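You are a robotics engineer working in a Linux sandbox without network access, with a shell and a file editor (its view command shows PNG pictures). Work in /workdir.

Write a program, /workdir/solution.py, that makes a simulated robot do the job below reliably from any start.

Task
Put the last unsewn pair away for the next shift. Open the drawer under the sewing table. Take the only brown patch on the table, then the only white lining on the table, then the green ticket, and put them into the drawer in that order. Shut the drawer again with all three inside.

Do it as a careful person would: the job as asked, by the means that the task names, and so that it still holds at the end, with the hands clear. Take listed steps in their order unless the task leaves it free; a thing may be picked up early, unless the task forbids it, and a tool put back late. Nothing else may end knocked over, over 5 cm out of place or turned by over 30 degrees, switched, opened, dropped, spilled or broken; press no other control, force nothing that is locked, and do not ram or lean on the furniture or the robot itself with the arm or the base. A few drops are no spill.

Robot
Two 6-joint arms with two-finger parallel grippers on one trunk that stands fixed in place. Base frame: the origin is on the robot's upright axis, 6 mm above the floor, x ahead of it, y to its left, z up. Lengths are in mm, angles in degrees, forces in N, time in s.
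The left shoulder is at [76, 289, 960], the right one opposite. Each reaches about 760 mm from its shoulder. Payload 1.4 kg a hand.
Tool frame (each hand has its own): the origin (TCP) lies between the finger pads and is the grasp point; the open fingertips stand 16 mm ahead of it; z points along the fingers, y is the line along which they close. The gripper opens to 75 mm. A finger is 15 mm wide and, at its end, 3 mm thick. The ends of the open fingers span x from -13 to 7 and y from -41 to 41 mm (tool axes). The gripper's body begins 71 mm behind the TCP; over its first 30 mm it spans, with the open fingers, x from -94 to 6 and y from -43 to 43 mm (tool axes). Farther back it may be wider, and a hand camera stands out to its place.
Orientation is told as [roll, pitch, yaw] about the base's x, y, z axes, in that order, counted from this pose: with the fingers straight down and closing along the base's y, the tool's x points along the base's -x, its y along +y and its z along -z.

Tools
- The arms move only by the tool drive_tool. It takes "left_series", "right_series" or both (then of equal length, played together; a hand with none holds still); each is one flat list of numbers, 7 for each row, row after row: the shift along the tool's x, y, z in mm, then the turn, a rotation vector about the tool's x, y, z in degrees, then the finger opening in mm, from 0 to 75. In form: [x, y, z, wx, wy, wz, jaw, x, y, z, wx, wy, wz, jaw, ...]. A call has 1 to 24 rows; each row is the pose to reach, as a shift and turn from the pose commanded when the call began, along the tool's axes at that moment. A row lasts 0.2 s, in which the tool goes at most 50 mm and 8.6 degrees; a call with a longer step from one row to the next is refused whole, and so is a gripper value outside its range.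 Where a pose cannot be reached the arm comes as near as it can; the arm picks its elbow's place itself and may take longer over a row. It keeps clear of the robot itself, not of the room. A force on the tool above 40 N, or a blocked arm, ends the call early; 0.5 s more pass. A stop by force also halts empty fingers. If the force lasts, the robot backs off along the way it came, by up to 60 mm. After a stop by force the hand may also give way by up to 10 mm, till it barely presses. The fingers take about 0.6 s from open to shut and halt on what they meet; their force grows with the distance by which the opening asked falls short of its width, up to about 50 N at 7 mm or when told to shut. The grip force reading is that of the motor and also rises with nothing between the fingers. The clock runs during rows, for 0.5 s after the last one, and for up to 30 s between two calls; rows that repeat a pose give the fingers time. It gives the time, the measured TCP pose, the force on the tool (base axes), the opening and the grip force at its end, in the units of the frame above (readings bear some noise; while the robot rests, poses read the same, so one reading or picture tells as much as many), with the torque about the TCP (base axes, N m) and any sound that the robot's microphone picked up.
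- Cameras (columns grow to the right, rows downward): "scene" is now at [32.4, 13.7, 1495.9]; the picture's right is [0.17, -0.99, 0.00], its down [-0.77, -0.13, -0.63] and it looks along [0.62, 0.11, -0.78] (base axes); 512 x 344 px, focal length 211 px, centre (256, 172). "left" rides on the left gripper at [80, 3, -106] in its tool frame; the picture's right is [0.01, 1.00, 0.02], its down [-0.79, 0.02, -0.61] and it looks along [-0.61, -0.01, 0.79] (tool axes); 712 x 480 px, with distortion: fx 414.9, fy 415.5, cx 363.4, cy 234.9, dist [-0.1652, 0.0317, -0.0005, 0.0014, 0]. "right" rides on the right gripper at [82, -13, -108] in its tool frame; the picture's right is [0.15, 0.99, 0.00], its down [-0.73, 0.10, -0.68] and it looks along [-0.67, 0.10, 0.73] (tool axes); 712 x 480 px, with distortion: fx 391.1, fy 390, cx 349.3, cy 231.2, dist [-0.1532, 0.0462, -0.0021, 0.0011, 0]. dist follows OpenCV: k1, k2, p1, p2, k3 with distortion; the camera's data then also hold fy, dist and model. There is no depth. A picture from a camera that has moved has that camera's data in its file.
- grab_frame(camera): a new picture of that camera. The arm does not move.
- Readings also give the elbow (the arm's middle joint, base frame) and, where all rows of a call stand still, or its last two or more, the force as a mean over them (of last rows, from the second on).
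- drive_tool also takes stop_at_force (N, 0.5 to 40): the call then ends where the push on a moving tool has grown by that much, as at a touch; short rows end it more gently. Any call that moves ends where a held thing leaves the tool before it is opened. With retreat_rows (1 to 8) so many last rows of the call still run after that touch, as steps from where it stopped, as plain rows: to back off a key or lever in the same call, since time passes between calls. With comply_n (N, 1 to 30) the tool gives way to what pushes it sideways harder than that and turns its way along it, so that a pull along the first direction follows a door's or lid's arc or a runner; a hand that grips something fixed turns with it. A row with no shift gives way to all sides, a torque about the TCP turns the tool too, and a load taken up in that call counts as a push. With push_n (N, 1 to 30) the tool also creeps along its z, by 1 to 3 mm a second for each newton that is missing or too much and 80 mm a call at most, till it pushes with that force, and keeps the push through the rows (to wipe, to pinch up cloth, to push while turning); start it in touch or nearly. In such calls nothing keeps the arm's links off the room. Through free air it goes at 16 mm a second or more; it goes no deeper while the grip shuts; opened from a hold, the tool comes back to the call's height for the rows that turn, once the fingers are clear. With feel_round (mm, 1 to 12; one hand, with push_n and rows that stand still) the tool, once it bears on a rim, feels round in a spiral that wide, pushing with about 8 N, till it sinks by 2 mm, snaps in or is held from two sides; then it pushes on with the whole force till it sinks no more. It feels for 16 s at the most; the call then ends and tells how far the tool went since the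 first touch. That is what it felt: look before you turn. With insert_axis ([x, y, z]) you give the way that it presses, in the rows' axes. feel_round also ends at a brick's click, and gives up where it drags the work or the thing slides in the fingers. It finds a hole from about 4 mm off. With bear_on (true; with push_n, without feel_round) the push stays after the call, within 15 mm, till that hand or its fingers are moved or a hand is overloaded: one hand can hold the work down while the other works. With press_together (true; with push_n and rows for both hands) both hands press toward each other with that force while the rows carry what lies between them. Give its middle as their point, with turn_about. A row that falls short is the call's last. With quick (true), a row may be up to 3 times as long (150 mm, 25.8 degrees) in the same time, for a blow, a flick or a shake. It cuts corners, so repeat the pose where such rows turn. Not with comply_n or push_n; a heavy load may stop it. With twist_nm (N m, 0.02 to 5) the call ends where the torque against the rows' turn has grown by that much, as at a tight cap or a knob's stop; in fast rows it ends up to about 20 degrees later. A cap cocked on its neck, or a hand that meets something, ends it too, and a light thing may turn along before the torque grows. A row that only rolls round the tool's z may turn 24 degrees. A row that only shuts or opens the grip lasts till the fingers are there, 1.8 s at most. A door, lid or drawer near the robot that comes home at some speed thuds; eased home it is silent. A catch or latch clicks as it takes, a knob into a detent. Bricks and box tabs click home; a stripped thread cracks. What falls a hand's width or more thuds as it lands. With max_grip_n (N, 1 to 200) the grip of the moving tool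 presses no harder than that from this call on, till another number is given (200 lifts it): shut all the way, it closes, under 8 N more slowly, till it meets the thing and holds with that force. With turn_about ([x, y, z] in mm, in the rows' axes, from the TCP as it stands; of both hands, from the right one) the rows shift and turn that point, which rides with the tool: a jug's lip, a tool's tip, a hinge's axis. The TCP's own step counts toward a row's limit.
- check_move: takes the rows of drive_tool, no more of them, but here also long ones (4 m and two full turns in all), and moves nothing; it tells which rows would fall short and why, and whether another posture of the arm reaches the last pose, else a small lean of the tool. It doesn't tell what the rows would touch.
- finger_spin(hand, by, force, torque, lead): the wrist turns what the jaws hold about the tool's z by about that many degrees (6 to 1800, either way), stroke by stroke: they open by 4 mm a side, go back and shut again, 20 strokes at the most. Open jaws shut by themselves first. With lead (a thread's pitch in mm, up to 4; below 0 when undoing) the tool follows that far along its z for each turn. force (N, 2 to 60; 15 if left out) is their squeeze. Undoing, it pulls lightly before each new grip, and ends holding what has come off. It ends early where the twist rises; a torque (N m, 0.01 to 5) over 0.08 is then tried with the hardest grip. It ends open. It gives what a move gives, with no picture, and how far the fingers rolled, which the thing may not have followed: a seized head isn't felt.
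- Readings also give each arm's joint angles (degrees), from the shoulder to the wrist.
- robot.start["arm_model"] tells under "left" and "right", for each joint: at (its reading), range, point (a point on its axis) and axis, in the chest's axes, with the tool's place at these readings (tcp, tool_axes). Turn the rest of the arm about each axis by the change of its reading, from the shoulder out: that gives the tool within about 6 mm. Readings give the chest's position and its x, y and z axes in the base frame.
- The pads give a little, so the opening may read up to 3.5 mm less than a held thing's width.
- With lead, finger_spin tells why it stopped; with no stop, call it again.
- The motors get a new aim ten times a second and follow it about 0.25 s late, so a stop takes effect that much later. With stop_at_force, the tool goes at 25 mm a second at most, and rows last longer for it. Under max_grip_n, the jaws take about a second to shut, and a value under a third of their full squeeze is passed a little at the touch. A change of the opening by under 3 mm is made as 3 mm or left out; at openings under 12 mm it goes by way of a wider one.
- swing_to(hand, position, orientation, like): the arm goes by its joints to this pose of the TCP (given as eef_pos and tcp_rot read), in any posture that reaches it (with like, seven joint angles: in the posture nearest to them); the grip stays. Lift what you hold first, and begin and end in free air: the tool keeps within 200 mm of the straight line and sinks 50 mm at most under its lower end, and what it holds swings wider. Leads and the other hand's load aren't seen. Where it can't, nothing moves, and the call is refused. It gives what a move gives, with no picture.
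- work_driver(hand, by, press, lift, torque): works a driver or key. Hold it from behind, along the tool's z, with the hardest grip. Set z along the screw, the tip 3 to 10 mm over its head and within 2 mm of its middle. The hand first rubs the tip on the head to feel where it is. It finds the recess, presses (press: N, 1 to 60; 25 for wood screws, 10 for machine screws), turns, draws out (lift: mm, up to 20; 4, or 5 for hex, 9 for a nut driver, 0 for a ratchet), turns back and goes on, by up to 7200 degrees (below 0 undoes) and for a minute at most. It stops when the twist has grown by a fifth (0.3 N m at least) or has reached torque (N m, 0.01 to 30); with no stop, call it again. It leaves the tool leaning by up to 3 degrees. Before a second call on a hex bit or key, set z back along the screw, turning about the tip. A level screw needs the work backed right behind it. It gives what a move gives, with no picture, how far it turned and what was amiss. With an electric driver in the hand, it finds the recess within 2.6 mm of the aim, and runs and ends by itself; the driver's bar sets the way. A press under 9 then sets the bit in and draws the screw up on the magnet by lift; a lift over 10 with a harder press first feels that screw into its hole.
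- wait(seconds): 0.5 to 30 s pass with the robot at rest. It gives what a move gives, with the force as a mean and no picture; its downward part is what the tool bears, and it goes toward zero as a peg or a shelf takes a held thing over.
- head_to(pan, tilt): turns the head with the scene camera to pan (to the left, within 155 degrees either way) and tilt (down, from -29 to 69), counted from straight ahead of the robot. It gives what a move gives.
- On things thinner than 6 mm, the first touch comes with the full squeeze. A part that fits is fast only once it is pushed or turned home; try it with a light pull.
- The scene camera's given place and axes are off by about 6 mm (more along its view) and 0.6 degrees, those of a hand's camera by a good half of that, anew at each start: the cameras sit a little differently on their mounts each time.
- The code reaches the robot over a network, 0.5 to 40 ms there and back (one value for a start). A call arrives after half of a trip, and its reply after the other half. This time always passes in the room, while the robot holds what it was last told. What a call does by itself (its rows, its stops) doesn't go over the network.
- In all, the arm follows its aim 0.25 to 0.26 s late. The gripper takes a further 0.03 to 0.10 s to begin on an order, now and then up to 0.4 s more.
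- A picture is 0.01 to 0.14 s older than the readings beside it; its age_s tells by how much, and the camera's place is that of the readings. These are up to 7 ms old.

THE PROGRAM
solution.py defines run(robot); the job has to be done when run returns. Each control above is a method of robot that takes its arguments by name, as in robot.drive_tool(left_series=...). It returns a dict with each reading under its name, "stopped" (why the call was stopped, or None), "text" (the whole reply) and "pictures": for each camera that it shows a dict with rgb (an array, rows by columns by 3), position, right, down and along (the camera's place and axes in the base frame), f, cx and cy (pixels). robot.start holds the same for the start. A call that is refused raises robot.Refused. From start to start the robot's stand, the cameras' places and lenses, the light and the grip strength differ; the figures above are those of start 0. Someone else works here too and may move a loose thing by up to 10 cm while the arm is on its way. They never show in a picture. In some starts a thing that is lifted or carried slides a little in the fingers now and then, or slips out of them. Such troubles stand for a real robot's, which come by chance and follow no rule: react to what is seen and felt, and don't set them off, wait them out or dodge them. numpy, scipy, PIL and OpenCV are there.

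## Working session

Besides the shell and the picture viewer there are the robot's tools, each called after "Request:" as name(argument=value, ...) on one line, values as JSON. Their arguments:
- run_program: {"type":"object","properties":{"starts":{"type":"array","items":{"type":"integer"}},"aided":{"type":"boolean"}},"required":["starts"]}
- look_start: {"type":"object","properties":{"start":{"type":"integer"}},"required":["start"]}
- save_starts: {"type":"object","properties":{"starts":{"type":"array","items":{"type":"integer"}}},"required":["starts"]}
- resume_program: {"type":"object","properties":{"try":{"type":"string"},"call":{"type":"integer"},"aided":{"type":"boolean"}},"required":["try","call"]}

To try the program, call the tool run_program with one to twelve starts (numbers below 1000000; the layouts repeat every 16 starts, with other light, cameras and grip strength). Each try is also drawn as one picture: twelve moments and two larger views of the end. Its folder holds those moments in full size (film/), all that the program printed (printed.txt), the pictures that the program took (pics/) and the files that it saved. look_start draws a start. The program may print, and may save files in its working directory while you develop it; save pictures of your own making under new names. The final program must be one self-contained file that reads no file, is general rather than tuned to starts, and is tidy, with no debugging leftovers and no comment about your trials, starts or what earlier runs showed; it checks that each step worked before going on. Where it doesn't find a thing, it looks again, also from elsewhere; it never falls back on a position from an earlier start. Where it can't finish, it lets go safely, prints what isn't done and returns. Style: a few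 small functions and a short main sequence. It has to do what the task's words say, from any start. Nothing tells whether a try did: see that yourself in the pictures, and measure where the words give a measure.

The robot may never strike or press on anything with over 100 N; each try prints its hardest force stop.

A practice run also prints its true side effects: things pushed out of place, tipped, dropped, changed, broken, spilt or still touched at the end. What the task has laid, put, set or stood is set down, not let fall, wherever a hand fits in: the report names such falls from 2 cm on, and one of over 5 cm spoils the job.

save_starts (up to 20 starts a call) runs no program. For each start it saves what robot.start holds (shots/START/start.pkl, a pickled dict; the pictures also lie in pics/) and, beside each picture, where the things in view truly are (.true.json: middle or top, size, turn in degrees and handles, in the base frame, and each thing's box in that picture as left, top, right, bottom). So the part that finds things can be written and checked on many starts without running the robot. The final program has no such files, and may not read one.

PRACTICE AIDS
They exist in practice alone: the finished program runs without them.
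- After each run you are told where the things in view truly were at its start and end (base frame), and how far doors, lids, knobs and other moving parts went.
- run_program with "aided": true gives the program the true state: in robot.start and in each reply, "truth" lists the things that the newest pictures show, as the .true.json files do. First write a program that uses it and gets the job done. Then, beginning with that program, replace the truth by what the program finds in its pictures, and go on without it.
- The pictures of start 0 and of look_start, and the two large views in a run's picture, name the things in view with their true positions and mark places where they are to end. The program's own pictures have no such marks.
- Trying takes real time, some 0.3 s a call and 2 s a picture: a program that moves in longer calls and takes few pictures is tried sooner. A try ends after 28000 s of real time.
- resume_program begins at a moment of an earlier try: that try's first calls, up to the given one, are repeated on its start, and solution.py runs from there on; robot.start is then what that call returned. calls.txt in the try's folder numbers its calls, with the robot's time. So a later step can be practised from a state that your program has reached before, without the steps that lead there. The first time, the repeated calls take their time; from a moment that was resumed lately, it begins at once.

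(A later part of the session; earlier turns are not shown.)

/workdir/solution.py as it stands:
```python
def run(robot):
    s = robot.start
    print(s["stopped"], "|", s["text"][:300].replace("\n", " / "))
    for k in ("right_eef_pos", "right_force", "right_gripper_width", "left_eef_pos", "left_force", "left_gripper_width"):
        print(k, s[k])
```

Request:
resume_program(try="023_start638", call=137)

```text
start 638: the program ran to its end; ended at 195 s after 0 calls; force stops 0; side effects: none; picture: runs/025_start638/film.png
truly, at the start (base frame, mm): table drawer middle [603.0, -137.0, 668.0], slid to 43.0 (shut 0.0, open 230.0); brown patch middle [555.0, -258.0, 764.0], its own corners [[510.0, -182.0, 764.0], [488.0, -316.0, 764.0], [599.0, -334.0, 764.0], [621.0, -200.0, 764.0]], 100% lying open; white lining middle [552.0, 32.0, 764.0], its own corners [[499.0, 98.0, 764.0], [497.0, -33.0, 764.0], [610.0, -29.0, 764.0], [607.0, 97.0, 764.0]], 100% lying open; green bundle ticket middle [609.0, -105.0, 764.0], its own corners [[604.0, -70.0, 764.0], [572.0, -110.0, 764.0], [614.0, -140.0, 764.0], [646.0, -99.0, 764.0]], 100% lying open; silver bobbin middle [488.0, -120.0, 661.0], turned -29.0 degrees; silver bobbin middle [486.0, -40.0, 661.0], turned -89.0 degrees; white tailor chalk middle [500.0, -209.0, 659.0], turned -89.0 degrees; silver bobbin middle [487.0, -80.0, 661.0], turned -59.0 degrees; gold bobbin middle [533.0, -119.0, 661.0], turned -49.0 degrees; gold bobbin middle [531.0, -39.0, 661.0], turned -89.0 degrees; thread take-up lever middle [626.0, -436.0, 996.0], turned to 0.0 degrees (shut -2.0, open 58.0); gold bobbin middle [532.0, -79.0, 661.0], turned -69.0 degrees; upper tension knob middle [602.0, -477.0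, 988.0], turned to -0.0 degrees (shut -180.0, open 180.0)
truly, at the end (base frame, mm): table drawer middle [450.0, -141.0, 668.0], slid to 195.5 (shut 0.0, open 230.0); brown patch middle [431.0, -152.0, 661.0], its own corners [[377.0, -83.0, 669.0], [374.0, -218.0, 663.0], [485.0, -221.0, 656.0], [488.0, -85.0, 656.0]], 100% lying open; drawer under the table top [414.0, -142.0, 656.0], turned -89.0 degrees; white lining middle [553.0, -25.0, 764.0], its own corners [[516.0, 51.0, 764.0], [484.0, -76.0, 764.0], [596.0, -97.0, 765.0], [621.0, 26.0, 764.0]], 100% lying open; green bundle ticket middle [609.0, -105.0, 764.0], its own corners [[605.0, -70.0, 764.0], [572.0, -110.0, 764.0], [614.0, -140.0, 764.0], [647.0, -100.0, 764.0]], 100% lying open; gold bobbin middle [379.0, -43.0, 661.0], turned -89.0 degrees; gold bobbin middle [380.0, -82.0, 661.0], turned -69.0 degrees; silver bobbin middle [334.0, -44.0, 661.0], turned -89.0 degrees; silver bobbin middle [335.0, -84.0, 661.0], turned -59.0 degrees; silver bobbin middle [336.0, -124.0, 661.0], turned -29.0 degrees; grey tie strip middle [669.0, -146.0, 765.0], its own corners [[610.0, -143.0, 764.0], [725.0, -40.0, 764.0], [735.0, -49.0, 764.0], [623.0, -137.0, 764.0]], 100% lying open; white tailor chalk middle [348.0, -213.0, 659.0], turned -89.0 degrees; bobbin slide plate middle [673.0, -385.0, 765.0], slid to 0.0 (shut 0.0, open 50.0)
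truly, parts that move: table drawer slides from 0 (shut) to 230 (open) mm: 43 at the start, 42.7 to 195.5 on the way, 195.5 at the end; thread take-up lever turns from -2 (shut) to 58 (open) degrees: 0 at the start, 0 to 0 on the way, 0 at the end; upper tension knob turns from -180 (shut) to 180 (open) degrees: -0 at the start, -0 to -0 on the way, -0 at the end; needle bar slides from -1 (shut) to 32 (open) mm: 0 at the start, 0 to 0 on the way, 0 at the end; bobbin slide plate slides from 0 (shut) to 50 (open) mm: 0 at the start, 0 to 0 on the way, 0 at the end; presser foot slides from 0 (shut) to 12 (open) mm: 12 at the start, 12 to 12 on the way, 12 at the end; feed dog slides from -5 (shut) to 5 (open) mm: 0 at the start, 0 to 0 on the way, 0 at the end; foot pressure knob turns from -180 (shut) to 180 (open) degrees: 0 at the start, 0 to 0 on the way, 0 at the end
None | clock: 195.1 / left_eef_pos: [455.4, -25.7, 790.2] / left_tcp_rot: [60.5, -7.1, -102.1] / left_force: [2.8, -2.1, -3.4] / left_mean force: [2.29, -2.28, -2.26] / left_torque: [0.08, -0.01, -0.03] / left_gripper_width: 0.0 / left_finger_force: 34.9 / left_joint angles: [53.0, 48.7, 0.0, 113.6, -37.3, 121.6, -61.7] / l
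right_eef_pos [83.2, -550.4, 1176.9]
right_force [0.6, -1.0, 1.3]
right_gripper_width 35.6
left_eef_pos [455.4, -25.7, 790.2]
left_force [2.8, -2.1, -3.4]
left_gripper_width 0.0
```

```bash
cd /workdir; cp dev/final_023.py solution.py; cmp solution.py runs/023_start631/solution.py && cmp solution.py runs/022_start608/solution.py && echo "identical to the file run in 022 and 023"; python3 -m py_compile solution.py && wc -l solution.py; grep -n -E "open\(|truth|pickle|imwrite|imread" solution.py; tail -14 solution.py
```

```text
identical to the file run in 022 and 023
1026 solution.py
                let_go(cell)
    return False


def run(robot):
    cell = Cell(robot)
    steps = [("find the table", survey), ("open the drawer", open_drawer),
             *((f"put the {piece} in", partial(put_away, piece=piece)) for piece in (PATCH, LINING, TICKET)),
             ("shut the drawer", shut_drawer)]
    for done, (name, step) in enumerate(steps):
        if not carry_out(cell, name, step):
            print(f"Not done: {', '.join(name for name, _ in steps[done:])}.")
            return
    print("The patch, the lining and the ticket lie in the shut drawer.")
```

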